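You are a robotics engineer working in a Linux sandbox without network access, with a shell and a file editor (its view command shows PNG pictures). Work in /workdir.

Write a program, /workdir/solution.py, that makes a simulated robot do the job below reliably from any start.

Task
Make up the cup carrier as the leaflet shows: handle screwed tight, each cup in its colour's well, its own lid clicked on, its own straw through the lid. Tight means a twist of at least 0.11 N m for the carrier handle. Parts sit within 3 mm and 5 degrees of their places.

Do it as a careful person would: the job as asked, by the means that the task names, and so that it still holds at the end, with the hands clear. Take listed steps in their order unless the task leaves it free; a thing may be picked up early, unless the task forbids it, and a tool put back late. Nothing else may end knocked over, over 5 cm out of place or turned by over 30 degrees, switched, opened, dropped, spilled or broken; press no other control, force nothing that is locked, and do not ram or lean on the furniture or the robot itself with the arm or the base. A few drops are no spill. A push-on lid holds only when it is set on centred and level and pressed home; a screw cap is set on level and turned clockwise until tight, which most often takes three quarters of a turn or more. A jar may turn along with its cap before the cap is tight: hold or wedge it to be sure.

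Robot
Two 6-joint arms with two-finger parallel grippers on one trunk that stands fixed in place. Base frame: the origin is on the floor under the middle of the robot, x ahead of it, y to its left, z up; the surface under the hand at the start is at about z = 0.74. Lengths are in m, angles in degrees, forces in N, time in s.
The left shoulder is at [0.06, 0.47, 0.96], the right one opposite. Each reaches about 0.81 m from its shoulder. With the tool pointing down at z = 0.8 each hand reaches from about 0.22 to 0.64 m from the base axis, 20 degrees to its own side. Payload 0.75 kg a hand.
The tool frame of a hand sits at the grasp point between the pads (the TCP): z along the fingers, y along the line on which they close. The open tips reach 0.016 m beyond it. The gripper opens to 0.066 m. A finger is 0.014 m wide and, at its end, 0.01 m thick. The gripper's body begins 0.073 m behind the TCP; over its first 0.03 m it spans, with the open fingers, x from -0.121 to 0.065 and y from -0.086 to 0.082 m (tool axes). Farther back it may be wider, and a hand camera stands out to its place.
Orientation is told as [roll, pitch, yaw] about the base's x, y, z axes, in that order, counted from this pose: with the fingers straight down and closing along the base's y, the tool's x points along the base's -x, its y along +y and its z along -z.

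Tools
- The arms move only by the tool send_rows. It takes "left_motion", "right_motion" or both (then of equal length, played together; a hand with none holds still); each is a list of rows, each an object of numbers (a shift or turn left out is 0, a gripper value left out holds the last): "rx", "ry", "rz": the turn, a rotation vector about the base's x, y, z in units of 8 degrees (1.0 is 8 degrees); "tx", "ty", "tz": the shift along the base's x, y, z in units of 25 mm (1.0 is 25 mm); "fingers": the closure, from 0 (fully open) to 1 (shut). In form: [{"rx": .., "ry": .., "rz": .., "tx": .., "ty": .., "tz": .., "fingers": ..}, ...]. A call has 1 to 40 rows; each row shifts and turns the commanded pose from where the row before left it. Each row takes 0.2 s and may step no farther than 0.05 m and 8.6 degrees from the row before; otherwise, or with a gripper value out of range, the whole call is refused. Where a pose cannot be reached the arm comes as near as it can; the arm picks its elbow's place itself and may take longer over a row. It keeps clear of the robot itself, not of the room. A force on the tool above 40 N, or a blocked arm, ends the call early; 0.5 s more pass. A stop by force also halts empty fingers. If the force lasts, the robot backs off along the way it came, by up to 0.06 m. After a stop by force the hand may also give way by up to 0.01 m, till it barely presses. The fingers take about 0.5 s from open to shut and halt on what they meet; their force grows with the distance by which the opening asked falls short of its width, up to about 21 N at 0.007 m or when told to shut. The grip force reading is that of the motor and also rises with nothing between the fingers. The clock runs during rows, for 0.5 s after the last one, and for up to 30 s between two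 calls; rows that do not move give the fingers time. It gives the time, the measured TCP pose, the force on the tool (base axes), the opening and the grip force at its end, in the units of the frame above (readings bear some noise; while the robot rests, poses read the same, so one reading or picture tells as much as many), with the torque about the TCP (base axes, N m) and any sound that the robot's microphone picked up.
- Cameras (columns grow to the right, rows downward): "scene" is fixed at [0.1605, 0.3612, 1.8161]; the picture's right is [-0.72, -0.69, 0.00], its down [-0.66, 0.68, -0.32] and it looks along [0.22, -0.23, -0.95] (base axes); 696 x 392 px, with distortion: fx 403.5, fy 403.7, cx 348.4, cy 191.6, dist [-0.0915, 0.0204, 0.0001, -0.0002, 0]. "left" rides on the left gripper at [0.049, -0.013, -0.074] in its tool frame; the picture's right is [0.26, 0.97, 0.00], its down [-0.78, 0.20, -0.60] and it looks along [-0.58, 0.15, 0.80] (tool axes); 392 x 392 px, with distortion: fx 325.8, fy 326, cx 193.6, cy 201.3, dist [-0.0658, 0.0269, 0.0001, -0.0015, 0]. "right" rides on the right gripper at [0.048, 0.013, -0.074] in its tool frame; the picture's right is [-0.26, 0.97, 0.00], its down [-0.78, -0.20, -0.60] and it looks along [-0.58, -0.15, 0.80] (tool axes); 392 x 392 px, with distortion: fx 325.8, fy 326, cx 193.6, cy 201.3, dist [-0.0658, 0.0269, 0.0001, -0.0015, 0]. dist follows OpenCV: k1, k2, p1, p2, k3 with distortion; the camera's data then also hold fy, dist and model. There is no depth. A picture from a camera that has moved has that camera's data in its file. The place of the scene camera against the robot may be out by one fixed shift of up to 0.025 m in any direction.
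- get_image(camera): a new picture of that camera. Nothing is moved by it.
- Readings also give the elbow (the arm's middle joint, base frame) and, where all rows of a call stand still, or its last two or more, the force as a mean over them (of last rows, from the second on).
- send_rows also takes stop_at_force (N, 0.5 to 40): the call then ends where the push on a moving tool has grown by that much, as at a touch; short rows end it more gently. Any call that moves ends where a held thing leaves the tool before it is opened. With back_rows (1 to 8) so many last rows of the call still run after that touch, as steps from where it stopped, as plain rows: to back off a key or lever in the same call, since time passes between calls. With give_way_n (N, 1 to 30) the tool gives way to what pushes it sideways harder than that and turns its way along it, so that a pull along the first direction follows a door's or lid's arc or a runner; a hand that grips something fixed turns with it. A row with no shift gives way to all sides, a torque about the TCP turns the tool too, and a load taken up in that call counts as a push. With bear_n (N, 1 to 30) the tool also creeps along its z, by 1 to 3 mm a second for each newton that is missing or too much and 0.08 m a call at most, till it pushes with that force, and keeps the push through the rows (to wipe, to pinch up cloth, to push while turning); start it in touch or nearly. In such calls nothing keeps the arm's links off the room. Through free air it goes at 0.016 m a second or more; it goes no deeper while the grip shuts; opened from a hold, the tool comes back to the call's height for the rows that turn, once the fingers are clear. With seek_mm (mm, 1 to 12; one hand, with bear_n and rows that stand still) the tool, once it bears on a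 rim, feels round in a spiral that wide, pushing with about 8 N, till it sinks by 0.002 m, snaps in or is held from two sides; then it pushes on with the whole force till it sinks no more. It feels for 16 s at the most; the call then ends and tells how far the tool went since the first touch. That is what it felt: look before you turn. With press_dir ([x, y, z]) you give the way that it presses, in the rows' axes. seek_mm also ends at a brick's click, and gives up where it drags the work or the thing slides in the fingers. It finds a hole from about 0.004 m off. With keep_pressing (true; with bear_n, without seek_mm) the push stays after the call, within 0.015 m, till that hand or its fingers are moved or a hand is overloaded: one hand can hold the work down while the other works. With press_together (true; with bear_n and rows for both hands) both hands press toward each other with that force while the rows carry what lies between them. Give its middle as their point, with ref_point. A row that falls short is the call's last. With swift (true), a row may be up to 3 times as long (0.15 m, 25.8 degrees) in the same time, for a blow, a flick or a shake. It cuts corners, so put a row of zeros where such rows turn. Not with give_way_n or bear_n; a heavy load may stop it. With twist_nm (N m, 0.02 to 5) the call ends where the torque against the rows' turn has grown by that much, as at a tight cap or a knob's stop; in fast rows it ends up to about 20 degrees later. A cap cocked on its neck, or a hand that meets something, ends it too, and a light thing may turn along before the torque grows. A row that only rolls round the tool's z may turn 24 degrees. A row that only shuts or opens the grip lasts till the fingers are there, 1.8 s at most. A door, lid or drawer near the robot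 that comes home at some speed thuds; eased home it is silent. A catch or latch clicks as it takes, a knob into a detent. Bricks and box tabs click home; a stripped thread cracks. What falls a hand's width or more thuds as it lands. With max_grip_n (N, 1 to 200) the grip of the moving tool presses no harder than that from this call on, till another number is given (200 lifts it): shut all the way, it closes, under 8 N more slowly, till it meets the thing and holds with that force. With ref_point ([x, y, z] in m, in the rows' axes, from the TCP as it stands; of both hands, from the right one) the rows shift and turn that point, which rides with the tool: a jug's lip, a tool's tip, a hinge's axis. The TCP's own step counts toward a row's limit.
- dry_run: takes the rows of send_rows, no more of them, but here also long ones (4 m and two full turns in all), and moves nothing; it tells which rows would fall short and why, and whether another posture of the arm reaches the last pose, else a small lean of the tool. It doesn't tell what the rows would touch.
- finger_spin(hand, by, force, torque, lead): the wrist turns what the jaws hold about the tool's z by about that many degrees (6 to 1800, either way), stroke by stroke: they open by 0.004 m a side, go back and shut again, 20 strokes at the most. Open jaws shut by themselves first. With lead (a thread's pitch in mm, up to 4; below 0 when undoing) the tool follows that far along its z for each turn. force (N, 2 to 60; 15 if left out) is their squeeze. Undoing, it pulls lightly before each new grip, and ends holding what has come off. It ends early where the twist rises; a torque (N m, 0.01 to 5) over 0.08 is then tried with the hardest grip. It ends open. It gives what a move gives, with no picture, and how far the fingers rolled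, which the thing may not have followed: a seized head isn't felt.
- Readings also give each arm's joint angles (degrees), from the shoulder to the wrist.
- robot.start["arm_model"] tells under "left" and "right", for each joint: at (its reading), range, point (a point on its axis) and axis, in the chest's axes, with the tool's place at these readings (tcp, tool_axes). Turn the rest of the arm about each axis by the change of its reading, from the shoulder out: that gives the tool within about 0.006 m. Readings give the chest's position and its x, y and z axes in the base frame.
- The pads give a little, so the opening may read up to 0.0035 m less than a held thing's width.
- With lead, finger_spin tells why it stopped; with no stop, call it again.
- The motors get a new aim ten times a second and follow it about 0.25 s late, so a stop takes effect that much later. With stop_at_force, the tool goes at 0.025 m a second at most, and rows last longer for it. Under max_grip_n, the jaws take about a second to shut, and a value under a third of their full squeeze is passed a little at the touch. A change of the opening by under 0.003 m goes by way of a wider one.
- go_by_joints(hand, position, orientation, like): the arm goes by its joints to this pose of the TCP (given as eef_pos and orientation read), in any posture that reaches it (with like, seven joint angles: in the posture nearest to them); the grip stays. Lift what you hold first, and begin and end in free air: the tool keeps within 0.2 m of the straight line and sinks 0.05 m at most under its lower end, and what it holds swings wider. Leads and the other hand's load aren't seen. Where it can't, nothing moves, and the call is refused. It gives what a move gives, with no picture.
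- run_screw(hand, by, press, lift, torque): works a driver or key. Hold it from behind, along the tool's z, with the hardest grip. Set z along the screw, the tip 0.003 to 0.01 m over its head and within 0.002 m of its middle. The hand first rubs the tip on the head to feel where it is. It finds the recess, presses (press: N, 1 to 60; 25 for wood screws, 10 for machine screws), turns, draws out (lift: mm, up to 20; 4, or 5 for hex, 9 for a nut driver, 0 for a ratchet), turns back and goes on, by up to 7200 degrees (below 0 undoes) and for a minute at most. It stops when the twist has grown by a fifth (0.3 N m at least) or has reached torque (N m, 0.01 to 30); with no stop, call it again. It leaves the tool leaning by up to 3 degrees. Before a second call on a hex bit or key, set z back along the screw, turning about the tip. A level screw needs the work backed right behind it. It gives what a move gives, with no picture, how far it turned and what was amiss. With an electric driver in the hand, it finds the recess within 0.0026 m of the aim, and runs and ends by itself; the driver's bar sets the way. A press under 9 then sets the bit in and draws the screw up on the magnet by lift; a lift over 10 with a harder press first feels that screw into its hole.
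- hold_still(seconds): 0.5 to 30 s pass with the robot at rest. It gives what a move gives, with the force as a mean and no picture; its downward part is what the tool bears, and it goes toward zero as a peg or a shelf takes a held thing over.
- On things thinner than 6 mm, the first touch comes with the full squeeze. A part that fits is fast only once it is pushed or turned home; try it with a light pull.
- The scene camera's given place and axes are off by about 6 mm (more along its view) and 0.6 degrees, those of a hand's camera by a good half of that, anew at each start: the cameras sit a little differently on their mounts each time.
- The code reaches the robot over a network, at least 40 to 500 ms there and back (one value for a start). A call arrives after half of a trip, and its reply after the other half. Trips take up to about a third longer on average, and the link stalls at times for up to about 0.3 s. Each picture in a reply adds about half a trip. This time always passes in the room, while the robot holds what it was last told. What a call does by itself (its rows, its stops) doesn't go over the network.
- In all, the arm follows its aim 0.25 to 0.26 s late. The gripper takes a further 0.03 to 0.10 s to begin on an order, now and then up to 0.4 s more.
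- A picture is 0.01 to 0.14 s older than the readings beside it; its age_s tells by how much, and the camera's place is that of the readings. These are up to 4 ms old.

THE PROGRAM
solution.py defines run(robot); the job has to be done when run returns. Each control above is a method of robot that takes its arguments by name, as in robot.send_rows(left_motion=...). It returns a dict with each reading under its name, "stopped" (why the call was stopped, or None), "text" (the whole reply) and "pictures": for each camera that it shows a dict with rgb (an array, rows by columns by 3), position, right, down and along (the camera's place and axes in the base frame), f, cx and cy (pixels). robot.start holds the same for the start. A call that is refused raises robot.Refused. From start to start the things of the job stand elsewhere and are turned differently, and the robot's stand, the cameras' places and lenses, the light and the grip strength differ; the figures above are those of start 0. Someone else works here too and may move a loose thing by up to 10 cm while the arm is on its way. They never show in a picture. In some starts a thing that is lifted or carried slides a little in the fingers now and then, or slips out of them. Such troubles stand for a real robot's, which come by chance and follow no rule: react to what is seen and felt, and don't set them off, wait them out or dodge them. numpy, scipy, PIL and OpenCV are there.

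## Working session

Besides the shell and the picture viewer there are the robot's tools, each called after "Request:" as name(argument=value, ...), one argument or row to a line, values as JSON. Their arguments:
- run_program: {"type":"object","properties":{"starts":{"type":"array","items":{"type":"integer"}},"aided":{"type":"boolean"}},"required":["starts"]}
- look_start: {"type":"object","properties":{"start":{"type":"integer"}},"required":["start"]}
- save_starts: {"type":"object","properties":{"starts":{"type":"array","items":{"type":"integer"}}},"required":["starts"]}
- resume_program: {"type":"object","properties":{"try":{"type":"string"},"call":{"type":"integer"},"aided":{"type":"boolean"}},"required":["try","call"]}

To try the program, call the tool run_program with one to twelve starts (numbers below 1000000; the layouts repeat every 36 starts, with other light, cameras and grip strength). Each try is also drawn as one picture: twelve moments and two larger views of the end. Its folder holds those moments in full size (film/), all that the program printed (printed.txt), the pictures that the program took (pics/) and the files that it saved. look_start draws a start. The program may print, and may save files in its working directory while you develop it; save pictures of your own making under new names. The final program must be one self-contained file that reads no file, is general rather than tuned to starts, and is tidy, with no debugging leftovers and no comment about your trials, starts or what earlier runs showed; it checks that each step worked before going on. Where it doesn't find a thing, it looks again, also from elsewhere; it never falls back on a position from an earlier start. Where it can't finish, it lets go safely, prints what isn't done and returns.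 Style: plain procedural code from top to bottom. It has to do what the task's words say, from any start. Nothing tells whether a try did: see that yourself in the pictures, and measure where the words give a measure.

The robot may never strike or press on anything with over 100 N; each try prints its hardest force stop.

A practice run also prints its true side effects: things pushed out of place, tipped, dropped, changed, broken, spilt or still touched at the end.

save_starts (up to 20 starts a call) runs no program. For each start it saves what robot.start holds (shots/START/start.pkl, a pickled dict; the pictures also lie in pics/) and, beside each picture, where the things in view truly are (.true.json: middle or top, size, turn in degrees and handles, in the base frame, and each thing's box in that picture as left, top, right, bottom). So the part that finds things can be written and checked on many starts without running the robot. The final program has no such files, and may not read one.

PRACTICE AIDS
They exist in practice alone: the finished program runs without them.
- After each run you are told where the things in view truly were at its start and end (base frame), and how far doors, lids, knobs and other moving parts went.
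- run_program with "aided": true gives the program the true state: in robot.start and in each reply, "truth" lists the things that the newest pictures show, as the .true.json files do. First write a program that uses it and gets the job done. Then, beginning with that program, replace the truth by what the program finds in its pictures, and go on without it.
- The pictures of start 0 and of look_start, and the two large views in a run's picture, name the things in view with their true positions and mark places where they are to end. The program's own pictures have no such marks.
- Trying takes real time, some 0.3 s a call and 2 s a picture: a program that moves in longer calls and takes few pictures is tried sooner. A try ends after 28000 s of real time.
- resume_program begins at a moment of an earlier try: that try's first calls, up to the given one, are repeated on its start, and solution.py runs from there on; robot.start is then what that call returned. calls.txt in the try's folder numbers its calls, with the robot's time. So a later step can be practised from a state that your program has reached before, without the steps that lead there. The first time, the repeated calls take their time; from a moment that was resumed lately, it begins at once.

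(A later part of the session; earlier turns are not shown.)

Request:
run_program(
  starts=[2032,89,94,95,96,97,99,100,105,107,80,87],
  aided=true,
)

```text
start 2032: the program ran to its end; ended at 1577 s after 619 calls; force stops 0; side effects: none; picture: runs/031_start2032/film.png
truly, at the start (base frame, m): cup carrier middle [0.447, -0.019, 0.763], turned -87.0 degrees; juice cup middle [0.485, 0.215, 0.807], turned 12.0 degrees; cup straw middle [0.486, -0.278, 0.835], turned -96.0 degrees; juice cup middle [0.704, 0.316, 0.799], turned 87.0 degrees; cup straw middle [0.583, -0.223, 0.835], turned -96.0 degrees; juice cup middle [0.619, 0.371, 0.799], turned -112.0 degrees; cup straw middle [0.494, -0.209, 0.835], turned -96.0 degrees; carrier handle middle [0.531, -0.253, 0.848], turned -80.0 degrees; cup lid middle [0.36, 0.329, 0.759], turned 54.0 degrees; cup lid middle [0.522, -0.4, 0.759], turned -43.0 degrees; cup lid middle [0.596, -0.3, 0.759], turned 83.0 degrees; cup board middle [0.473, 0.248, 0.744], turned -97.0 degrees; lid board middle [0.476, -0.282, 0.764], turned -96.0 degrees; carrier leaflet middle [0.767, 0.007, 0.873], turned -89.0 degrees
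truly, at the end (base frame, m): cup carrier middle [0.449, -0.015, 0.763], turned 8.0 degrees; juice cup middle [0.4, -0.054, 0.813], turned 154.0 degrees; cup straw middle [0.4, -0.054, 0.845], turned -3.0 degrees; juice cup middle [0.506, -0.038, 0.813], turned 175.0 degrees; cup straw middle [0.506, -0.039, 0.846], turned -106.0 degrees; juice cup middle [0.441, 0.046, 0.813], turned 157.0 degrees; cup straw middle [0.441, 0.046, 0.845], turned 172.0 degrees; carrier handle middle [0.449, -0.015, 0.854], turned 42.0 degrees; cup lid middle [0.4, -0.054, 0.876], turned 9.0 degrees; cup lid middle [0.506, -0.038, 0.876], turned -45.0 degrees; cup lid middle [0.441, 0.046, 0.876], turned -59.0 degrees; lid board middle [0.476, -0.282, 0.764], turned -96.0 degrees; scrap tray middle [0.535, 0.56, 0.755], turned -90.0 degrees
Setback: flipped
The carrier is made up.

start 89: the program ran to its end; ended at 1506 s after 620 calls; force stops 0; side effects: none; picture: runs/031_start89/film.png
truly, at the start (base frame, m): cup carrier middle [0.504, 0.067, 0.763], turned -98.0 degrees; juice cup middle [0.456, 0.43, 0.807], turned -41.0 degrees; cup straw middle [0.535, -0.18, 0.835], turned -90.0 degrees; juice cup middle [0.554, 0.284, 0.807], turned -88.0 degrees; cup straw middle [0.625, -0.115, 0.835], turned -90.0 degrees; juice cup middle [0.619, 0.524, 0.763], turned -176.0 degrees; cup straw middle [0.535, -0.11, 0.835], turned -90.0 degrees; carrier handle middle [0.728, -0.247, 0.84], turned 74.0 degrees; cup lid middle [0.371, 0.259, 0.759], turned 112.0 degrees; cup lid middle [0.561, -0.321, 0.756], turned 79.0 degrees; cup lid middle [0.427, -0.204, 0.759], turned 40.0 degrees; lid board middle [0.525, -0.185, 0.764], turned -90.0 degrees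; fresh cartridge middle [0.59, 0.868, 0.825], turned -90.0 degrees; filter hood middle [0.59, 0.905, 0.839], turned -90.0 degrees; scrap tray middle [0.585, 0.661, 0.755], turned -90.0 degrees; fresh cartridge middle [0.59, 0.942, 0.825], turned -90.0 degrees
truly, at the end (base frame, m): cup carrier middle [0.509, 0.073, 0.763], turned 44.0 degrees; juice cup middle [0.493, 0.014, 0.813], turned -121.0 degrees; cup straw middle [0.494, 0.013, 0.845], turned -47.0 degrees; juice cup middle [0.569, 0.089, 0.813], turned 2.0 degrees; cup straw middle [0.57, 0.09, 0.846], turned 103.0 degrees; juice cup middle [0.466, 0.117, 0.813], turned 55.0 degrees; cup straw middle [0.467, 0.116, 0.845], turned -120.0 degrees; carrier handle middle [0.509, 0.073, 0.854], turned -114.0 degrees; cup lid middle [0.493, 0.014, 0.876], turned -54.0 degrees; cup lid middle [0.569, 0.089, 0.876], turned -83.0 degrees; cup lid middle [0.466, 0.117, 0.876], turned -82.0 degrees; cup board middle [0.525, 0.345, 0.744], turned -90.0 degrees
The carrier is made up.

start 94: the program ran to its end; ended at 1437 s after 587 calls; force stops 0; side effects: none; picture: runs/031_start94/film.png
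truly, at the start (base frame, m): cup carrier middle [0.452, 0.022, 0.763], turned -96.0 degrees; juice cup middle [0.614, 0.272, 0.799], turned -85.0 degrees; cup straw middle [0.435, -0.23, 0.835], turned -90.0 degrees; juice cup middle [0.443, 0.32, 0.807], turned -132.0 degrees; cup straw middle [0.525, -0.165, 0.835], turned -90.0 degrees; juice cup middle [0.653, 0.353, 0.799], turned -43.0 degrees; cup straw middle [0.435, -0.16, 0.835], turned -90.0 degrees; carrier handle middle [0.484, -0.187, 0.848], turned -33.0 degrees; cup lid middle [0.277, 0.31, 0.759], turned 47.0 degrees; cup lid middle [0.341, -0.262, 0.759], turned 11.0 degrees; cup lid middle [0.447, -0.322, 0.759], turned -91.0 degrees; cup board middle [0.43, 0.281, 0.744], turned -90.0 degrees; carrier leaflet middle [0.712, 0.015, 0.873], turned -90.0 degrees; lid board middle [0.425, -0.235, 0.764], turned -90.0 degrees
truly, at the end (base frame, m): cup carrier middle [0.455, 0.025, 0.763], turned -129.0 degrees; juice cup middle [0.464, 0.087, 0.813], turned -121.0 degrees; cup straw middle [0.463, 0.086, 0.845], turned 146.0 degrees; juice cup middle [0.396, 0.002, 0.813], turned -28.0 degrees; cup straw middle [0.395, 0.001, 0.846], turned 159.0 degrees; juice cup middle [0.503, -0.014, 0.813], turned 80.0 degrees; cup straw middle [0.504, -0.015, 0.846], turned -140.0 degrees; carrier handle middle [0.455, 0.025, 0.854], turned -17.0 degrees; cup lid middle [0.464, 0.087, 0.876], turned 139.0 degrees; cup lid middle [0.396, 0.002, 0.876], turned 43.0 degrees; cup lid middle [0.503, -0.014, 0.876], turned -137.0 degrees; scrap tray middle [0.485, 0.61, 0.755], turned -90.0 degrees; cup board middle [0.43, 0.281, 0.744], turned -90.0 degrees; lid board middle [0.425, -0.235, 0.764], turned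 -90.0 degrees
The carrier is made up.

start 95: the program ran to its end; ended at 1751 s after 608 calls; force stops 0; side effects: none; picture: runs/031_start95/film.png
truly, at the start (base frame, m): cup carrier middle [0.46, -0.02, 0.763], turned -90.0 degrees; juice cup middle [0.597, 0.167, 0.807], turned 34.0 degrees; cup straw middle [0.489, -0.267, 0.835], turned -88.0 degrees; juice cup middle [0.484, 0.271, 0.807], turned -28.0 degrees; cup straw middle [0.577, -0.198, 0.835], turned -88.0 degrees; juice cup middle [0.683, 0.231, 0.764], turned 84.0 degrees; cup straw middle [0.487, -0.197, 0.835], turned -88.0 degrees; carrier handle middle [0.581, -0.155, 0.848], turned -128.0 degrees; cup lid middle [0.466, 0.367, 0.756], turned -165.0 degrees; cup lid middle [0.43, -0.234, 0.759], turned 111.0 degrees; cup lid middle [0.518, -0.322, 0.759], turned 88.0 degrees; lid board middle [0.479, -0.272, 0.764], turned -88.0 degrees; cup board middle [0.462, 0.232, 0.744], turned -94.0 degrees
truly, at the end (base frame, m): cup carrier middle [0.465, -0.02, 0.763], turned 62.0 degrees; juice cup middle [0.467, -0.083, 0.813], turned 173.0 degrees; cup straw middle [0.469, -0.083, 0.846], turned -51.0 degrees; juice cup middle [0.517, 0.013, 0.813], turned -128.0 degrees; cup straw middle [0.516, 0.012, 0.845], turned 72.0 degrees; juice cup middle [0.409, 0.01, 0.813], turned -53.0 degrees; cup straw middle [0.408, 0.01, 0.846], turned -131.0 degrees; carrier handle middle [0.465, -0.02, 0.854], turned -22.0 degrees; cup lid middle [0.468, -0.083, 0.876], turned -158.0 degrees; cup lid middle [0.517, 0.013, 0.876], turned 23.0 degrees; cup lid middle [0.409, 0.01, 0.876], turned -96.0 degrees; lid board middle [0.479, -0.272, 0.764], turned -88.0 degrees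; scrap tray middle [0.535, 0.56, 0.755], turned -90.0 degrees
Setback: the green straw is not where it was
The carrier is made up.

start 96: the program ran to its end; ended at 1635 s after 635 calls; force stops 0; side effects: none; picture: runs/031_start96/film.png
truly, at the start (base frame, m): cup carrier middle [0.493, 0.086, 0.763], turned -86.0 degrees; juice cup middle [0.536, 0.264, 0.807], turned -121.0 degrees; cup straw middle [0.485, -0.18, 0.835], turned -90.0 degrees; juice cup middle [0.479, 0.371, 0.807], turned -116.0 degrees; cup straw middle [0.575, -0.115, 0.835], turned -90.0 degrees; juice cup middle [0.593, 0.41, 0.807], turned -77.0 degrees; cup straw middle [0.485, -0.11, 0.835], turned -90.0 degrees; carrier handle middle [0.506, -0.363, 0.84], turned 1.0 degrees; cup lid middle [0.309, 0.308, 0.759], turned 103.0 degrees; cup lid middle [0.365, -0.116, 0.759], turned 76.0 degrees; cup lid middle [0.328, -0.312, 0.756], turned -174.0 degrees; fresh cartridge middle [0.54, 0.868, 0.825], turned -90.0 degrees; scrap tray middle [0.535, 0.66, 0.755], turned -90.0 degrees; filter hood middle [0.54, 0.905, 0.839], turned -90.0 degrees; lid board middle [0.475, -0.185, 0.764], turned -90.0 degrees; water filter middle [0.535, 0.884, 0.828], turned -90.0 degrees
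truly, at the end (base frame, m): cup carrier middle [0.498, 0.09, 0.763], turned -67.0 degrees; juice cup middle [0.448, 0.128, 0.813], turned -82.0 degrees; cup straw middle [0.449, 0.127, 0.846], turned 104.0 degrees; juice cup middle [0.491, 0.029, 0.813], turned 15.0 degrees; cup straw middle [0.491, 0.028, 0.845], turned -62.0 degrees; juice cup middle [0.554, 0.115, 0.813], turned 131.0 degrees; cup straw middle [0.555, 0.115, 0.845], turned -127.0 degrees; carrier handle middle [0.498, 0.09, 0.854], turned 142.0 degrees; cup lid middle [0.448, 0.128, 0.876], turned -166.0 degrees; cup lid middle [0.491, 0.029, 0.876], turned -123.0 degrees; cup lid middle [0.554, 0.115, 0.876], turned -104.0 degrees; cup board middle [0.471, 0.345, 0.744], turned -89.0 degrees
Setback: the handle is not where it should be
The carrier is made up.

start 97: the program ran to its end; ended at 1403 s after 488 calls; force stops 0; side effects: none; picture: runs/031_start97/film.png
truly, at the start (base frame, m): cup carrier middle [0.452, 0.189, 0.763], turned -85.0 degrees; juice cup middle [0.519, 0.592, 0.799], turned 154.0 degrees; cup straw middle [0.435, -0.08, 0.835], turned -90.0 degrees; juice cup middle [0.413, 0.382, 0.807], turned -66.0 degrees; cup straw middle [0.525, -0.015, 0.835], turned -90.0 degrees; juice cup middle [0.55, 0.443, 0.807], turned -81.0 degrees; cup straw middle [0.435, -0.01, 0.835], turned -90.0 degrees; carrier handle middle [0.368, 0.001, 0.848], turned 4.0 degrees; cup lid middle [0.329, 0.434, 0.759], turned 15.0 degrees; cup lid middle [0.281, -0.013, 0.759], turned -33.0 degrees; cup lid middle [0.284, -0.165, 0.759], turned -57.0 degrees; cup board middle [0.412, 0.448, 0.744], turned -92.0 degrees; carrier leaflet middle [0.711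, 0.216, 0.873], turned -93.0 degrees; lid board middle [0.425, -0.085, 0.764], turned -90.0 degrees
truly, at the end (base frame, m): cup carrier middle [0.453, 0.203, 0.763], turned -104.0 degrees; juice cup middle [0.436, 0.264, 0.813], turned 112.0 degrees; cup straw middle [0.437, 0.264, 0.846], turned -122.0 degrees; juice cup middle [0.409, 0.16, 0.813], turned -159.0 degrees; cup straw middle [0.41, 0.161, 0.846], turned -62.0 degrees; juice cup middle [0.513, 0.188, 0.813], turned 16.0 degrees; cup straw middle [0.512, 0.188, 0.845], turned 174.0 degrees; carrier handle middle [0.453, 0.203, 0.854], turned 7.0 degrees; cup lid middle [0.436, 0.264, 0.876], turned 143.0 degrees; cup lid middle [0.409, 0.16, 0.876], turned 107.0 degrees; cup lid middle [0.513, 0.188, 0.876], turned -78.0 degrees; cup board middle [0.412, 0.448, 0.744], turned -92.0 degrees
The carrier is made up.

start 99: the program ran to its end; ended at 1356 s after 497 calls; force stops 0; side effects: none; picture: runs/031_start99/film.png
truly, at the start (base frame, m): cup carrier middle [0.414, 0.12, 0.763], turned -88.0 degrees; juice cup middle [0.464, 0.473, 0.807], turned -115.0 degrees; cup straw middle [0.492, -0.118, 0.835], turned -91.0 degrees; juice cup middle [0.451, 0.325, 0.807], turned 102.0 degrees; cup straw middle [0.583, -0.055, 0.835], turned -91.0 degrees; juice cup middle [0.616, 0.414, 0.807], turned 65.0 degrees; cup straw middle [0.493, -0.048, 0.835], turned -91.0 degrees; carrier handle middle [0.578, -0.224, 0.848], turned -140.0 degrees; cup lid middle [0.319, 0.468, 0.759], turned 160.0 degrees; cup lid middle [0.502, -0.204, 0.759], turned -92.0 degrees; cup lid middle [0.343, -0.173, 0.759], turned 179.0 degrees
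truly, at the end (base frame, m): cup carrier middle [0.415, 0.123, 0.763], turned 59.0 degrees; juice cup middle [0.415, 0.061, 0.813], turned 21.0 degrees; cup straw middle [0.416, 0.062, 0.845], turned -167.0 degrees; juice cup middle [0.469, 0.154, 0.813], turned -170.0 degrees; cup straw middle [0.469, 0.153, 0.845], turned 179.0 degrees; juice cup middle [0.361, 0.155, 0.813], turned 11.0 degrees; cup straw middle [0.36, 0.155, 0.846], turned 171.0 degrees; carrier handle middle [0.415, 0.123, 0.854], turned 8.0 degrees; cup lid middle [0.415, 0.061, 0.876], turned 127.0 degrees; cup lid middle [0.469, 0.154, 0.876], turned 125.0 degrees; cup lid middle [0.361, 0.155, 0.876], turned -69.0 degrees; cup board middle [0.475, 0.395, 0.744], turned -90.0 degrees
The carrier is made up.

start 100: the program ran to its end; ended at 1614 s after 624 calls; force stops 0; side effects: none; picture: runs/031_start100/film.png
truly, at the start (base frame, m): cup carrier middle [0.469, 0.054, 0.763], turned -90.0 degrees; juice cup middle [0.615, 0.462, 0.807], turned -80.0 degrees; cup straw middle [0.485, -0.18, 0.835], turned -90.0 degrees; juice cup middle [0.47, 0.49, 0.807], turned -108.0 degrees; cup straw middle [0.575, -0.115, 0.835], turned -90.0 degrees; juice cup middle [0.479, 0.35, 0.807], turned 3.0 degrees; cup straw middle [0.485, -0.11, 0.835], turned -90.0 degrees; carrier handle middle [0.552, -0.215, 0.848], turned -169.0 degrees; cup lid middle [0.331, 0.339, 0.759], turned 47.0 degrees; cup lid middle [0.65, -0.255, 0.756], turned 173.0 degrees; cup lid middle [0.451, -0.251, 0.759], turned -98.0 degrees; cup board middle [0.477, 0.373, 0.744], turned -87.0 degrees; lid board middle [0.475, -0.185, 0.764], turned -90.0 degrees
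truly, at the end (base frame, m): cup carrier middle [0.471, 0.058, 0.763], turned -167.0 degrees; juice cup middle [0.516, 0.101, 0.813], turned 140.0 degrees; cup straw middle [0.516, 0.101, 0.845], turned 103.0 degrees; juice cup middle [0.41, 0.075, 0.813], turned -54.0 degrees; cup straw middle [0.41, 0.075, 0.845], turned 163.0 degrees; juice cup middle [0.484, -0.002, 0.813], turned 148.0 degrees; cup straw middle [0.484, -0.003, 0.845], turned 14.0 degrees; carrier handle middle [0.471, 0.058, 0.854], turned 156.0 degrees; cup lid middle [0.516, 0.101, 0.876], turned 82.0 degrees; cup lid middle [0.41, 0.075, 0.876], turned 59.0 degrees; cup lid middle [0.484, -0.002, 0.876], turned -133.0 degrees; cup board middle [0.477, 0.373, 0.744], turned -87.0 degrees
The carrier is made up.

start 105: the program ran to its end; ended at 1587 s after 577 calls; force stops 0; side effects: none; picture: runs/031_start105/film.png
truly, at the start (base frame, m): cup carrier middle [0.452, 0.134, 0.763], turned -95.0 degrees; juice cup middle [0.734, 0.397, 0.799], turned 59.0 degrees; cup straw middle [0.492, -0.12, 0.835], turned -88.0 degrees; juice cup middle [0.503, 0.467, 0.807], turned 30.0 degrees; cup straw middle [0.579, -0.051, 0.835], turned -88.0 degrees; juice cup middle [0.481, 0.39, 0.807], turned -89.0 degrees; cup straw middle [0.489, -0.05, 0.835], turned -88.0 degrees; carrier handle middle [0.531, -0.068, 0.848], turned -112.0 degrees; cup lid middle [0.344, 0.394, 0.759], turned -85.0 degrees; cup lid middle [0.428, -0.092, 0.759], turned -47.0 degrees; cup lid middle [0.359, -0.259, 0.757], turned 96.0 degrees; cup board middle [0.477, 0.427, 0.744], turned -95.0 degrees; lid board middle [0.482, -0.125, 0.764], turned -88.0 degrees; carrier leaflet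 middle [0.767, 0.123, 0.873], turned -90.0 degrees
truly, at the end (base frame, m): cup carrier middle [0.457, 0.139, 0.763], turned -45.0 degrees; juice cup middle [0.397, 0.155, 0.813], turned 51.0 degrees; cup straw middle [0.397, 0.154, 0.845], turned 128.0 degrees; juice cup middle [0.473, 0.078, 0.813], turned 44.0 degrees; cup straw middle [0.474, 0.077, 0.846], turned -125.0 degrees; juice cup middle [0.501, 0.182, 0.813], turned 40.0 degrees; cup straw middle [0.502, 0.182, 0.846], turned -115.0 degrees; carrier handle middle [0.457, 0.139, 0.854], turned 6.0 degrees; cup lid middle [0.397, 0.155, 0.876], turned 31.0 degrees; cup lid middle [0.473, 0.078, 0.876], turned 110.0 degrees; cup lid middle [0.501, 0.182, 0.876], turned 127.0 degrees; cup board middle [0.477, 0.427, 0.744], turned -95.0 degrees
Setback: the red lid is not where it was
The carrier is made up.

start 107: the program ran to its end; ended at 1563 s after 638 calls; force stops 0; side effects: none; picture: runs/031_start107/film.png
truly, at the start (base frame, m): cup carrier middle [0.476, 0.026, 0.763], turned -107.0 degrees; juice cup middle [0.412, 0.386, 0.807], turned 58.0 degrees; cup straw middle [0.485, -0.23, 0.835], turned -90.0 degrees; juice cup middle [0.58, 0.411, 0.807], turned 74.0 degrees; cup straw middle [0.575, -0.165, 0.835], turned -90.0 degrees; juice cup middle [0.56, 0.33, 0.807], turned -161.0 degrees; cup straw middle [0.485, -0.16, 0.835], turned -90.0 degrees; carrier handle middle [0.606, -0.307, 0.848], turned -177.0 degrees; cup lid middle [0.583, 0.207, 0.759], turned 90.0 degrees; cup lid middle [0.448, -0.38, 0.755], turned 17.0 degrees; cup lid middle [0.342, -0.378, 0.755], turned 102.0 degrees; lid board middle [0.475, -0.235, 0.764], turned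 -90.0 degrees; cup board middle [0.477, 0.292, 0.744], turned -88.0 degrees; carrier leaflet middle [0.76, 0.03, 0.873], turned -90.0 degrees
truly, at the end (base frame, m): cup carrier middle [0.476, 0.028, 0.763], turned -179.0 degrees; juice cup middle [0.531, 0.059, 0.813], turned 113.0 degrees; cup straw middle [0.531, 0.058, 0.846], turned 67.0 degrees; juice cup middle [0.423, 0.057, 0.813], turned 20.0 degrees; cup straw middle [0.424, 0.056, 0.846], turned 166.0 degrees; juice cup middle [0.478, -0.035, 0.813], turned 165.0 degrees; cup straw middle [0.477, -0.036, 0.845], turned -31.0 degrees; carrier handle middle [0.476, 0.028, 0.854], turned 98.0 degrees; cup lid middle [0.531, 0.059, 0.876], turned -66.0 degrees; cup lid middle [0.423, 0.057, 0.876], turned 6.0 degrees; cup lid middle [0.478, -0.035, 0.876], turned 17.0 degrees
The carrier is made up.

start 80: the program ran to its end; ended at 1473 s after 549 calls; force stops 0; side effects: none; picture: runs/031_start80/film.png
truly, at the start (base frame, m): cup carrier middle [0.429, 0.066, 0.763], turned -86.0 degrees; juice cup middle [0.425, 0.264, 0.807], turned 12.0 degrees; cup straw middle [0.485, -0.18, 0.835], turned -90.0 degrees; juice cup middle [0.542, 0.531, 0.777], turned -167.0 degrees; cup straw middle [0.575, -0.115, 0.835], turned -90.0 degrees; juice cup middle [0.578, 0.34, 0.807], turned 166.0 degrees; cup straw middle [0.485, -0.11, 0.835], turned -90.0 degrees; carrier handle middle [0.587, -0.19, 0.848], turned 82.0 degrees; cup lid middle [0.402, 0.386, 0.759], turned 95.0 degrees; cup lid middle [0.407, -0.309, 0.758], turned 77.0 degrees; cup lid middle [0.317, -0.3, 0.756], turned -14.0 degrees
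truly, at the end (base frame, m): cup carrier middle [0.436, 0.072, 0.763], turned 72.0 degrees; juice cup middle [0.449, 0.012, 0.813], turned -57.0 degrees; cup straw middle [0.449, 0.013, 0.845], turned -112.0 degrees; juice cup middle [0.483, 0.114, 0.813], turned -8.0 degrees; cup straw middle [0.484, 0.113, 0.846], turned -125.0 degrees; juice cup middle [0.378, 0.092, 0.813], turned 125.0 degrees; cup straw middle [0.379, 0.09, 0.846], turned -129.0 degrees; carrier handle middle [0.436, 0.072, 0.854], turned -114.0 degrees; cup lid middle [0.449, 0.012, 0.876], turned 91.0 degrees; cup lid middle [0.483, 0.114, 0.876], turned 127.0 degrees; cup lid middle [0.378, 0.092, 0.876], turned 130.0 degrees; cup board middle [0.476, 0.343, 0.744], turned -89.0 degrees
The carrier is made up.

start 87: the program ran to its end; ended at 1421 s after 536 calls; force stops 0; side effects: none; picture: runs/031_start87/film.png
truly, at the start (base frame, m): cup carrier middle [0.444, 0.172, 0.763], turned -96.0 degrees; juice cup middle [0.491, 0.388, 0.807], turned -163.0 degrees; cup straw middle [0.434, -0.069, 0.835], turned -89.0 degrees; juice cup middle [0.462, 0.633, 0.778], turned -172.0 degrees; cup straw middle [0.523, -0.003, 0.835], turned -89.0 degrees; juice cup middle [0.711, 0.491, 0.799], turned 69.0 degrees; cup straw middle [0.433, 0.001, 0.835], turned -89.0 degrees; carrier handle middle [0.396, -0.036, 0.848], turned 7.0 degrees; cup lid middle [0.314, 0.418, 0.759], turned 11.0 degrees; cup lid middle [0.561, -0.213, 0.756], turned -120.0 degrees; cup lid middle [0.292, -0.208, 0.757], turned -29.0 degrees; lid board middle [0.425, -0.075, 0.764], turned -89.0 degrees
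truly, at the end (base frame, m): cup carrier middle [0.449, 0.18, 0.763], turned 138.0 degrees; juice cup middle [0.51, 0.168, 0.813], turned -95.0 degrees; cup straw middle [0.509, 0.169, 0.846], turned -162.0 degrees; juice cup middle [0.428, 0.239, 0.813], turned 15.0 degrees; cup straw middle [0.429, 0.239, 0.845], turned -165.0 degrees; juice cup middle [0.407, 0.134, 0.813], turned -147.0 degrees; cup straw middle [0.408, 0.134, 0.845], turned -43.0 degrees; carrier handle middle [0.449, 0.18, 0.854], turned -49.0 degrees; cup lid middle [0.51, 0.168, 0.876], turned 24.0 degrees; cup lid middle [0.428, 0.239, 0.876], turned -154.0 degrees; cup lid middle [0.407, 0.134, 0.876], turned 158.0 degrees; cup board middle [0.408, 0.456, 0.744], turned -87.0 degrees
Setback: the left hand did not get hold of the handle
Setback: the handle is not where it was
The carrier is made up.
```

```bash
cd /workdir; for s in 2032 95 96 105 87; do echo "#### $s"; grep -n -E "SETBACK|INJECT|STOP|HEARD.*thud|Error|ARMPRESS|look_again|put_down|hand_over" runs/031_start$s/log.txt | cut -c1-200; done; grep -c ARMPRESS runs/031_*/log.txt; grep -h "ARMPRESS" runs/031_*/log.txt | cut -c1-200 | head
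```

```text
#### 2032
223:[66 448s] == INJECT flip red lid 19.26714987861957 (0.0929484681723314, 125.72900856847058)
272:[85 556s] == look_again missing [] done 0
642:[285 1121s] STOP stopped in row 16 (right hand): the torque grew by the amount asked; the commanded pose is now the measured one
1261:[619 2477s] == look_again missing [] done 10
#### 95
547:[251 1083s] STOP stopped in row 16 (right hand): the torque grew by the amount asked; the commanded pose is now the measured one
687:[349 1482s] == hand_over [ 477.1   11.5 1013.7] err [-6.9 -8.5  3.7] tilt 45.9/45 yaw 37.0 age 5
870:[450 1941s] == SETBACK in close_on the green straw is not where it was
921:[463 2009s] == look_again missing [] done 7
1211:[608 2650s] == look_again missing [] done 10
#### 96
283:[102 602s] == SETBACK in install the handle is not where it should be
338:[115 677s] == look_again missing [] done 0
578:[277 1148s] STOP stopped in row 17 (left hand): the torque grew by the amount asked; the commanded pose is now the measured one
1227:[635 2506s] == look_again missing [] done 10
#### 105
462:[205 937s] STOP stopped in row 21 (left hand): the torque grew by the amount asked; the commanded pose is now the measured one
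793:[388 1647s] == SETBACK in close_on the red lid is not where it was
839:[402 1706s] == look_again missing [] done 6
1187:[577 2408s] == look_again missing [] done 10
#### 87
377:[168 781s] == SETBACK in close_on the left hand did not get hold of the handle
432:[185 849s] == look_again missing [] done 1
445:[193 871s] STOP stopped in row 6 (left hand): the torque grew by the amount asked; the commanded pose is now the measured one
472:[212 908s] STOP stopped in row 11 (left hand): the torque grew by the amount asked; the commanded pose is now the measured one
744:[360 1493s] == SETBACK in close_on the handle is not where it was
798:[372 1544s] == look_again missing [] done 6
1123:[536 2191s] == look_again missing [] done 10
runs/031_start100/log.txt:0
runs/031_start105/log.txt:0
runs/031_start107/log.txt:0
runs/031_start2032/log.txt:0
runs/031_start80/log.txt:0
runs/031_start87/log.txt:0
runs/031_start89/log.txt:0
runs/031_start94/log.txt:0
runs/031_start95/log.txt:0
runs/031_start96/log.txt:0
runs/031_start97/log.txt:0
runs/031_start99/log.txt:0
```

View /workdir/runs/031_start87/film.png

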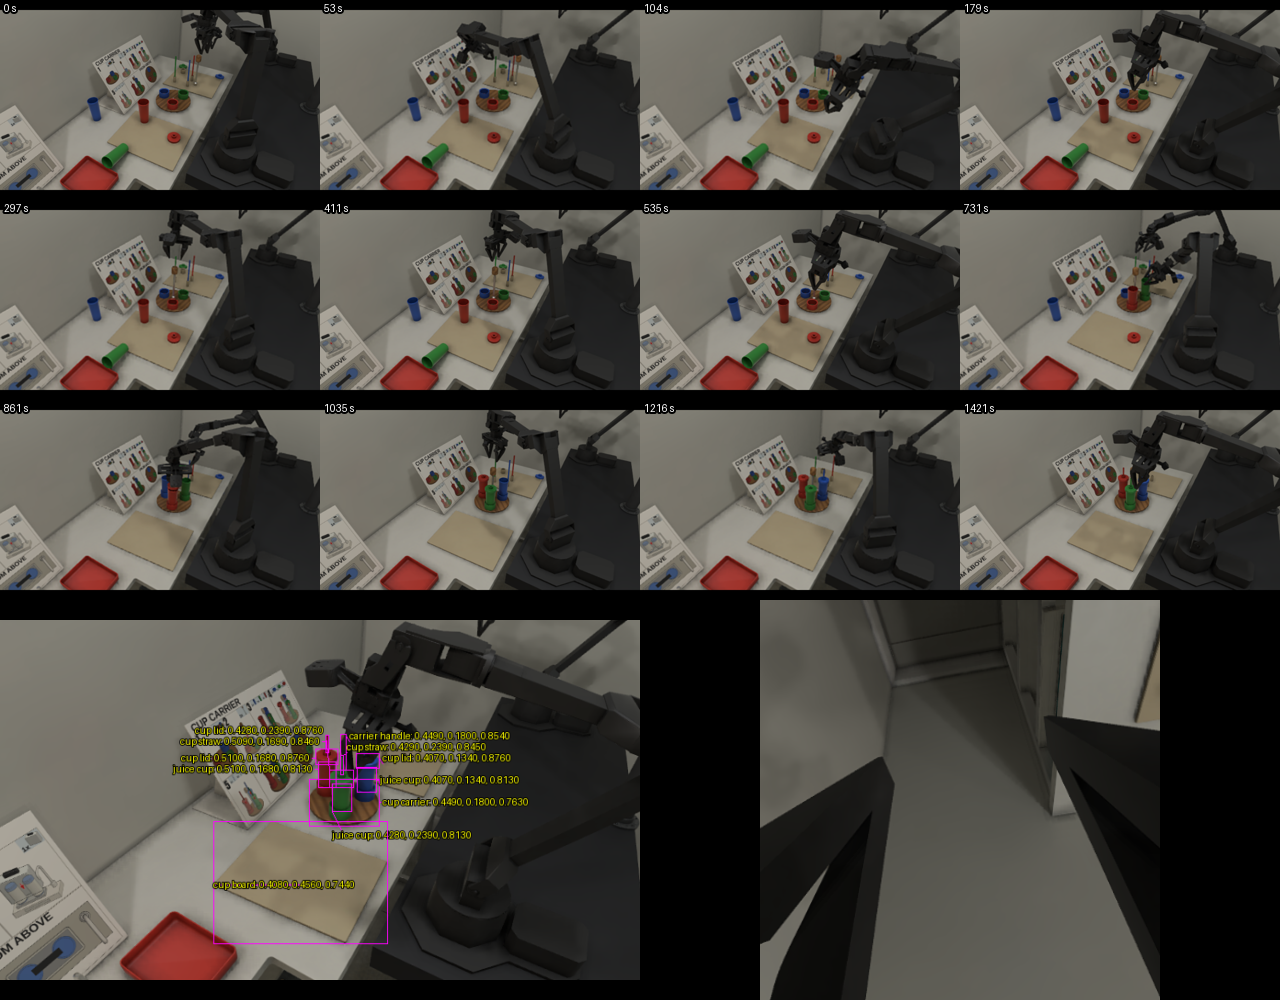

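```bash
cd /workdir && echo "#### 87"; sed -n '355,378p;433,500p' runs/031_start87/log.txt | grep -v " obs " | cut -c1-210; echo; sed -n '728,745p' runs/031_start87/log.txt | cut -c1-200
```

```text
#### 87
[150 733s]   fingers 0 left gap 28.7 grip 27.9 F [5.0, -4.1, -0.1] T [0.21, -0.01, -0.03]
[152 751s]   move left 41 err [ 0.1  -0.49  6.22] dq [ 0.   -0.74  0.01 -0.1  -0.04 -0.21] q [-38.  27.  74.  -0.  79. 119.] F [-0.6, -1.2, 0.3]
[152 751s] =  before easing left gap 28.9 grip 28.0 F [-0.6, -1.2, 0.3] T [-0.18, -0.3, -0.02]
[154 754s]   fingers 0.055999999999999994 left gap 56.1 grip 0.0 F [-2.1, 0.6, -0.8] T [-0.15, -0.13, 0.0]
[155 756s]   move left 8 err [2.07 1.05 5.07] dq [ 0.28 -0.36 -0.39 -0.08 -0.    0.08] q [-38.  26.  63.  -0.  91. 119.] F [5.0, -3.7, 1.8]
[157 760s] == stroke along 4 pried 0 total 1015 handle in carrier: [-0.   0.  13.7] tilt 0.0 | [444.3 172.5 762.4] err [ 4.3 -1.5 -0.6] tilt 0.1/0 yaw -102.0 age 0
[157 760s] == plan_stroke left h180 t0 q [-38.  28.  73.   0.  79. -15.] 135
[158 761s]   fingers 0.055999999999999994 left gap 56.1 grip 0.0 F [2.3, -3.1, 1.1] T [-0.16, -0.11, 0.0]
[159 765s]   move left 20 err [1.67 1.66 1.32] dq [ 0.15  0.07 -0.36  0.3   0.27 -0.04] q [-38.  27.  62.   0.  92. -15.] F [-2.0, 0.6, -2.7]
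[161 769s]   move left 5 err [0.76 1.23 2.49] dq [ 0.12 -0.09 -0.33  0.13  0.42  0.03] q [-37.  27.  69.   0.  84. -15.] F [-6.4, 4.8, -3.5]
[162 771s]   move left 1 err [0.44 0.89 0.33] dq [ 0.1   0.16 -0.33  0.04  0.44  0.03] q [-37.  27.  69.  -0.  84. -15.] F [-2.3, 2.8, -2.7]
[164 776s]   move left 7 err [1.14 2.15 4.28] dq [ 0.16 -0.54 -0.01  0.41  0.13 -0.63] q [-31.  19.  90. -17.  57.  -2.] F [1.3, -0.7, -1.6]
[165 777s]   move left 1 err [-0.18  1.75  1.74] dq [ 0.16 -0.23 -0.03  0.09  0.42 -0.55] q [-31.  19.  90. -17.  57.  -2.] F [0.2, -0.7, -1.1]
[166 778s]   move left 1 err [0.29 1.3  1.29] dq [ 0.16 -0.15 -0.03  0.    0.24 -0.15] q [-31.  19.  90. -17.  57.  -2.] F [-0.1, -0.9, -2.2]
[167 779s]   move left 1 err [0.44 1.78 0.9 ] dq [ 0.03 -0.17  0.    0.56  0.15 -0.65] q [-32.  19.  90. -16.  57.  -2.] F [0.0, 1.0, -1.4]
[168 781s]   fingers 0 left gap 35.9 grip 27.9 F [3.9, -3.6, -1.1] T [0.4, -0.02, -0.04]
[168 781s] == SETBACK in close_on the left hand did not get hold of the handle
[169 783s]   fingers 0.055999999999999994 left gap 55.7 grip 0.0 F [-2.5, 1.9, -0.8] T [-0.13, -0.19, 0.05]
[185 849s] == plan_stroke left h180 t0 q [-37.  27.  74.  -0.  79. -60.] 135
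[186 852s]   fingers 0.055999999999999994 left gap 55.7 grip 0.2 F [1.0, 0.0, 0.3] T [-0.01, 0.03, 0.0]
[187 856s]   move left 16 err [-2.74 -2.64  3.65] dq [-0.47 -0.13 -0.49  0.05  0.59 -0.07] q [-38.  26.  62.  -0.  92. -60.] F [-5.4, 3.2, -1.9]
[189 860s]   move left 5 err [-0.01  0.96  0.61] dq [ 0.15  0.27 -0.56 -0.16  0.83  0.07] q [-37.  27.  69.  -0.  85. -60.] F [-4.3, 4.0, -3.7]
[191 865s]   move left 4 err [0.45 0.89 0.83] dq [ 0.12  0.06 -0.26 -0.02  0.38  0.05] q [-37.  27.  74.  -0.  79. -60.] F [0.4, -1.9, -2.4]
[192 866s]   fingers 0 left gap 29.2 grip 27.6 F [1.7, -1.4, -0.3] T [0.08, -0.1, -0.01]
[193 871s] STOP stopped in row 6 (left hand): the torque grew by the amount asked; the commanded pose is now the measured one
[193 871s]   move left 29 err [6.88 2.52 6.32] dq [   0.79    0.09   -1.38   -0.15    0.67 -116.4 ] q [-37.  28.  73.  -0.  80. -43.] F [-2.5, 1.4, 0.9]
[194 874s]   move left 4 err [ 1.42 -1.03  6.03] dq [ 0.02 -0.5  -0.34 -0.04 -0.01 -0.28] q [-38.  28.  73.  -0.  80. -30.] F [6.8, -4.9, 10.4]
[194 874s] =  before easing left gap 29.2 grip 28.1 F [6.8, -4.9, 10.4] T [0.03, 0.35, -0.05]
[196 877s]   fingers 0.055999999999999994 left gap 55.9 grip 0.1 F [-2.4, 1.9, -0.8] T [-0.21, -0.08, 0.02]
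[197 880s]   move left 8 err [ 0.54  0.37 -0.3 ] dq [ 0.03  0.27 -0.38  0.1   0.37 -0.54] q [-38.  27.  61.   0.  93. -31.] F [3.8, -2.6, 2.3]
[199 884s] == stroke along 0 pried 0 total 1046 handle in carrier: [ 0.   0.  13.6] tilt 0.0 | [443.  172.3 763. ] err [ 4.  -0.7  0. ] tilt 0.2/0 yaw -102.0 age 0
[199 884s] == plan_stroke left h180 t0 q [-37.  28.  73.  -0.  79. -74.] 135
[200 885s]   fingers 0.055999999999999994 left gap 55.9 grip 0.1 F [2.3, -2.5, 1.0] T [0.19, 0.14, -0.01]
[202 889s]   move left 8 err [-0.54 -0.28 -2.63] dq [-0.02 -0.34  1.05 -0.12 -1.03  0.04] q [-37.  26.  63.  -0.  91. -74.] F [7.7, -4.9, 2.7]
[204 894s]   move left 5 err [-0.25 -0.03 -4.13] dq [ 0.02  0.12  0.6  -0.11 -0.65  0.37] q [-37.  26.  71.  -0.  83. -74.] F [0.0, -0.9, -2.6]
[205 895s]   move left 1 err [-0.11 -0.14 -0.98] dq [ 0.03 -0.01  0.2  -0.12 -0.23  0.36] q [-37.  26.  70.  -0.  83. -74.] F [3.0, -1.2, 0.2]
[207 899s]   move left 4 err [-2.36 -0.12 -3.3 ] dq [-0.16 -0.28  1.11 -0.06 -0.91  0.21] q [-38.  27.  75.  -0.  78. -74.] F [2.4, -2.9, -1.4]
[208 900s]   move left 1 err [-2.56  0.17 -2.21] dq [-0.15 -0.29  0.91 -0.05 -0.55 -0.04] q [-38.  27.  75.  -0.  78. -74.] F [0.2, -0.4, -1.2]
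[209 901s]   move left 1 err [-2.54  0.13 -2.09] dq [-0.15 -0.3   0.9  -0.05 -0.55 -0.04] q [-38.  27.  75.  -0.  78. -74.] F [5.1, -4.3, 0.0]
[210 902s]   move left 1 err [-1.95  0.7  -2.34] dq [-0.06 -0.23  0.84 -0.04 -0.51  0.06] q [-37.  27.  75.  -0.  78. -74.] F [-2.9, 2.5, -3.0]
[211 903s]   fingers 0 left gap 29.1 grip 28.1 F [3.4, -2.5, -0.4] T [0.3, 0.2, 0.02]
[212 908s] STOP stopped in row 11 (left hand): the torque grew by the amount asked; the commanded pose is now the measured one
[212 908s]   move left 29 err [ 3.92 -0.06  5.76] dq [  0.44  -0.49  -0.32  -0.4   -0.41 -97.18] q [-38.  27.  75.  -0.  78. -37.] F [0.3, -0.4, 0.6]
[213 912s]   move left 4 err [ 2.05 -1.04  5.68] dq [ 0.12 -0.3  -0.62 -0.16  0.21 -5.27] q [-37.  28.  74.  -0.  78. -29.] F [4.4, -5.5, 8.5]
[213 912s] =  before easing left gap 30.5 grip 28.2 F [4.4, -5.5, 8.5] T [0.19, 0.35, 0.66]
[215 914s]   fingers 0.055999999999999994 left gap 55.4 grip 0.1 F [-2.0, 0.5, -0.5] T [-0.15, -0.09, -0.03]
[216 916s]   move left 8 err [0.94 0.06 0.54] dq [ 0.06 -0.1   0.07  0.03 -0.29 -1.05] q [-37.  26.  63.  -0.  91. -30.] F [0.8, 0.4, -0.4]
[218 921s] == stroke along 2 pried 1 total 1089 handle in carrier: [ 0.  -0.  13.5] tilt 0.0 | [442.2 172.6 762.8] err [ 4.2 -0.4 -0.2] tilt 0.1/0 yaw -104.0 age 0
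[218 925s] == plan_step 0 red cup
[219 928s]   fingers 0.066 left gap 65.5 grip 0.0 F [-2.9, 1.7, -1.4] T [-0.17, -0.13, 0.0]
[221 932s]   move left 13 err [-2.91  0.22 -5.31] dq [-0.06  0.1   0.94 -0.06 -0.46  0.38] q [-17.  29.  76.  11.  86.  46.] F [-6.1, 2.5, -2.8]
[223 937s]   move left 4 err [-1.16  0.16 -3.76] dq [-0.01  0.27  0.34 -0.02 -0.27  0.3 ] q [-16.  30.  81.  11.  79.  46.] F [-0.1, 0.2, -1.7]
[224 938s]   move left 1 err [ 0.28 -0.33 -1.18] dq [-0.02  0.17 -0.05 -0.03 -0.08  0.09] q [-16.  30.  81.  11.  79.  46.] F [-7.6, 2.0, -2.2]
[226 943s]   move left 4 err [-0.41 -0.32 -3.14] dq [ 0.    0.37  0.03 -0.13 -0.15  0.23] q [-15.  31.  86.  11.  73.  46.] F [6.3, -1.5, -1.7]
[227 944s]   move left 1 err [0.69 0.06 1.76] dq [ 0.   -0.25  0.04  0.07 -0.12  0.2 ] q [-15.  30.  86.  11.  73.  46.] F [7.2, -2.0, -0.6]
[228 945s]   fingers 0 left gap 50.0 grip 27.7 F [8.0, -2.5, 1.1] T [0.06, 0.2, -0.01]
[228 945s] == close_on left red cup h110 t-15 gap 50.0 q [-15.  30.  86.  11.  73.  46.]
[229 947s]   move left 4 err [-0.36 -0.37  0.02] dq [-0.01 -0.28  0.42 -0.1  -0.48  0.23] q [-15.  27.  84.  11.  77.  47.] F [5.3, -1.7, -0.4]
[230 955s]   move left 30 err [-2.12  1.6  -2.96] dq [ 0.11  0.    0.57 -0.18 -0.16  0.33] q [ -29.   11.  105.   -9.   51. -145.] F [-5.3, 2.9, -3.2]
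[234 974s]   move right 25 err [ 0.37 -2.48  1.19] dq [-0.03 -0.53  0.73 -0.42 -0.4   0.44] q [ 60.  36.  83.  29.  27. -18.] F [-1.4, -2.1, -1.1]
[236 1000s]   move right 37 err [ 0.51 -1.63 -0.41] dq [-0.05 -0.42  0.8  -0.15 -0.07  0.42] q [  87.   53.   47.  -74.   49. -144.] F [0.5, 2.2, -1.0]

[356 1471s]     obs left  green cup False 0.53/40 [399.4 126.8 812.8] err [ 4.4 -1.2 -0.2] tilt 0.2/0 yaw 132.0 age 0
[356 1471s]     obs left  green lid True 1.00/42 [398.9 127.2 876.4] err [ 3.9 -0.8  0.4] tilt 0.3/0 yaw -37.0 age 0
[356 1471s]     obs left  blue cup True 0.88/40 [505.7 156.1 813.1] err [ 6.7 -1.9  0.1] tilt 2.1/0 yaw -29.0 age 0
[356 1471s]     obs left  blue straw True 1.00/27 [436.2  -0.6 835.8] err [ 3.2 -1.6  0.8] tilt 0.2/0 yaw -89.0 age 0
[356 1471s] == install DONE green lid in green cup: [ -0.2   0.6 111.7] tilt 0.4 | [398.9 127.2 876.4] err [ 3.9 -0.8  0.4] tilt 0.3/0 yaw -37.0 age 0
[356 1477s] == plan_step 80 blue lid
[356 1478s] == plan_stroke left h180 t0 q [ -37.   26.   76.    1.   79. -121.] 80
[357 1485s]   move right 20 err [-2.09 -0.37 -0.47] dq [ 0.38 -0.13  0.1  -0.48  0.47  0.74] q [  5. -35. 115.  -0.  85.   1.] F [-2.7, -0.2, -4.5]
[358 1486s]   fingers 0.055999999999999994 left gap 55.5 grip 0.1 F [1.3, -2.2, -0.2] T [-0.02, 0.06, 0.01]
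[359 1491s]   move left 17 err [0.53 0.93 0.1 ] dq [ 0.13  0.06 -0.11 -0.01  0.16  0.06] q [ -37.   25.   65.    1.   91. -120.] F [-6.7, 5.5, -5.0]
[360 1492s]     obs left  carrier True 0.63/50 [441.4 172.7 762.7] err [ 3.4 -0.3 -0.3] tilt 0.1/0 yaw -104.0 age 0
[360 1492s]     obs left  tray True 0.88/93 [490.4 765.4 755.1] err [5.4 3.4 0.1] tilt 0.9/0 yaw -90.0 age 323
[360 1492s]     obs left  red lid True 0.99/59 [424.  233.2 876.1] err [4.  0.2 0.1] tilt 0.3/0 yaw 141.0 age 0
[360 1492s]     obs left  green lid True 1.00/21 [398.7 127.7 876.4] err [ 3.7 -0.3  0.4] tilt 0.2/0 yaw -37.0 age 0
[360 1492s]     obs left  blue cup True 1.00/33 [503.2 157.8 814. ] err [ 4.2 -0.2  1. ] tilt 1.4/0 yaw -29.0 age 0
[360 1493s]     obs left  handle False 0.03/37 [441.6 185.  853.1] err [ 3.6 12.  -0.9] tilt 1.1/0 yaw 69.0 age 0
[360 1493s] == SETBACK in close_on the handle is not where it was
[361 1497s]   move left 16 err [-0.34  1.22 -0.73] dq [ 0.39 -0.27  0.35 -0.08 -0.38  0.3 ] q [  5. -35. 115.  -0.  85.   0.] F [-0.3, 1.3, -2.6]
```

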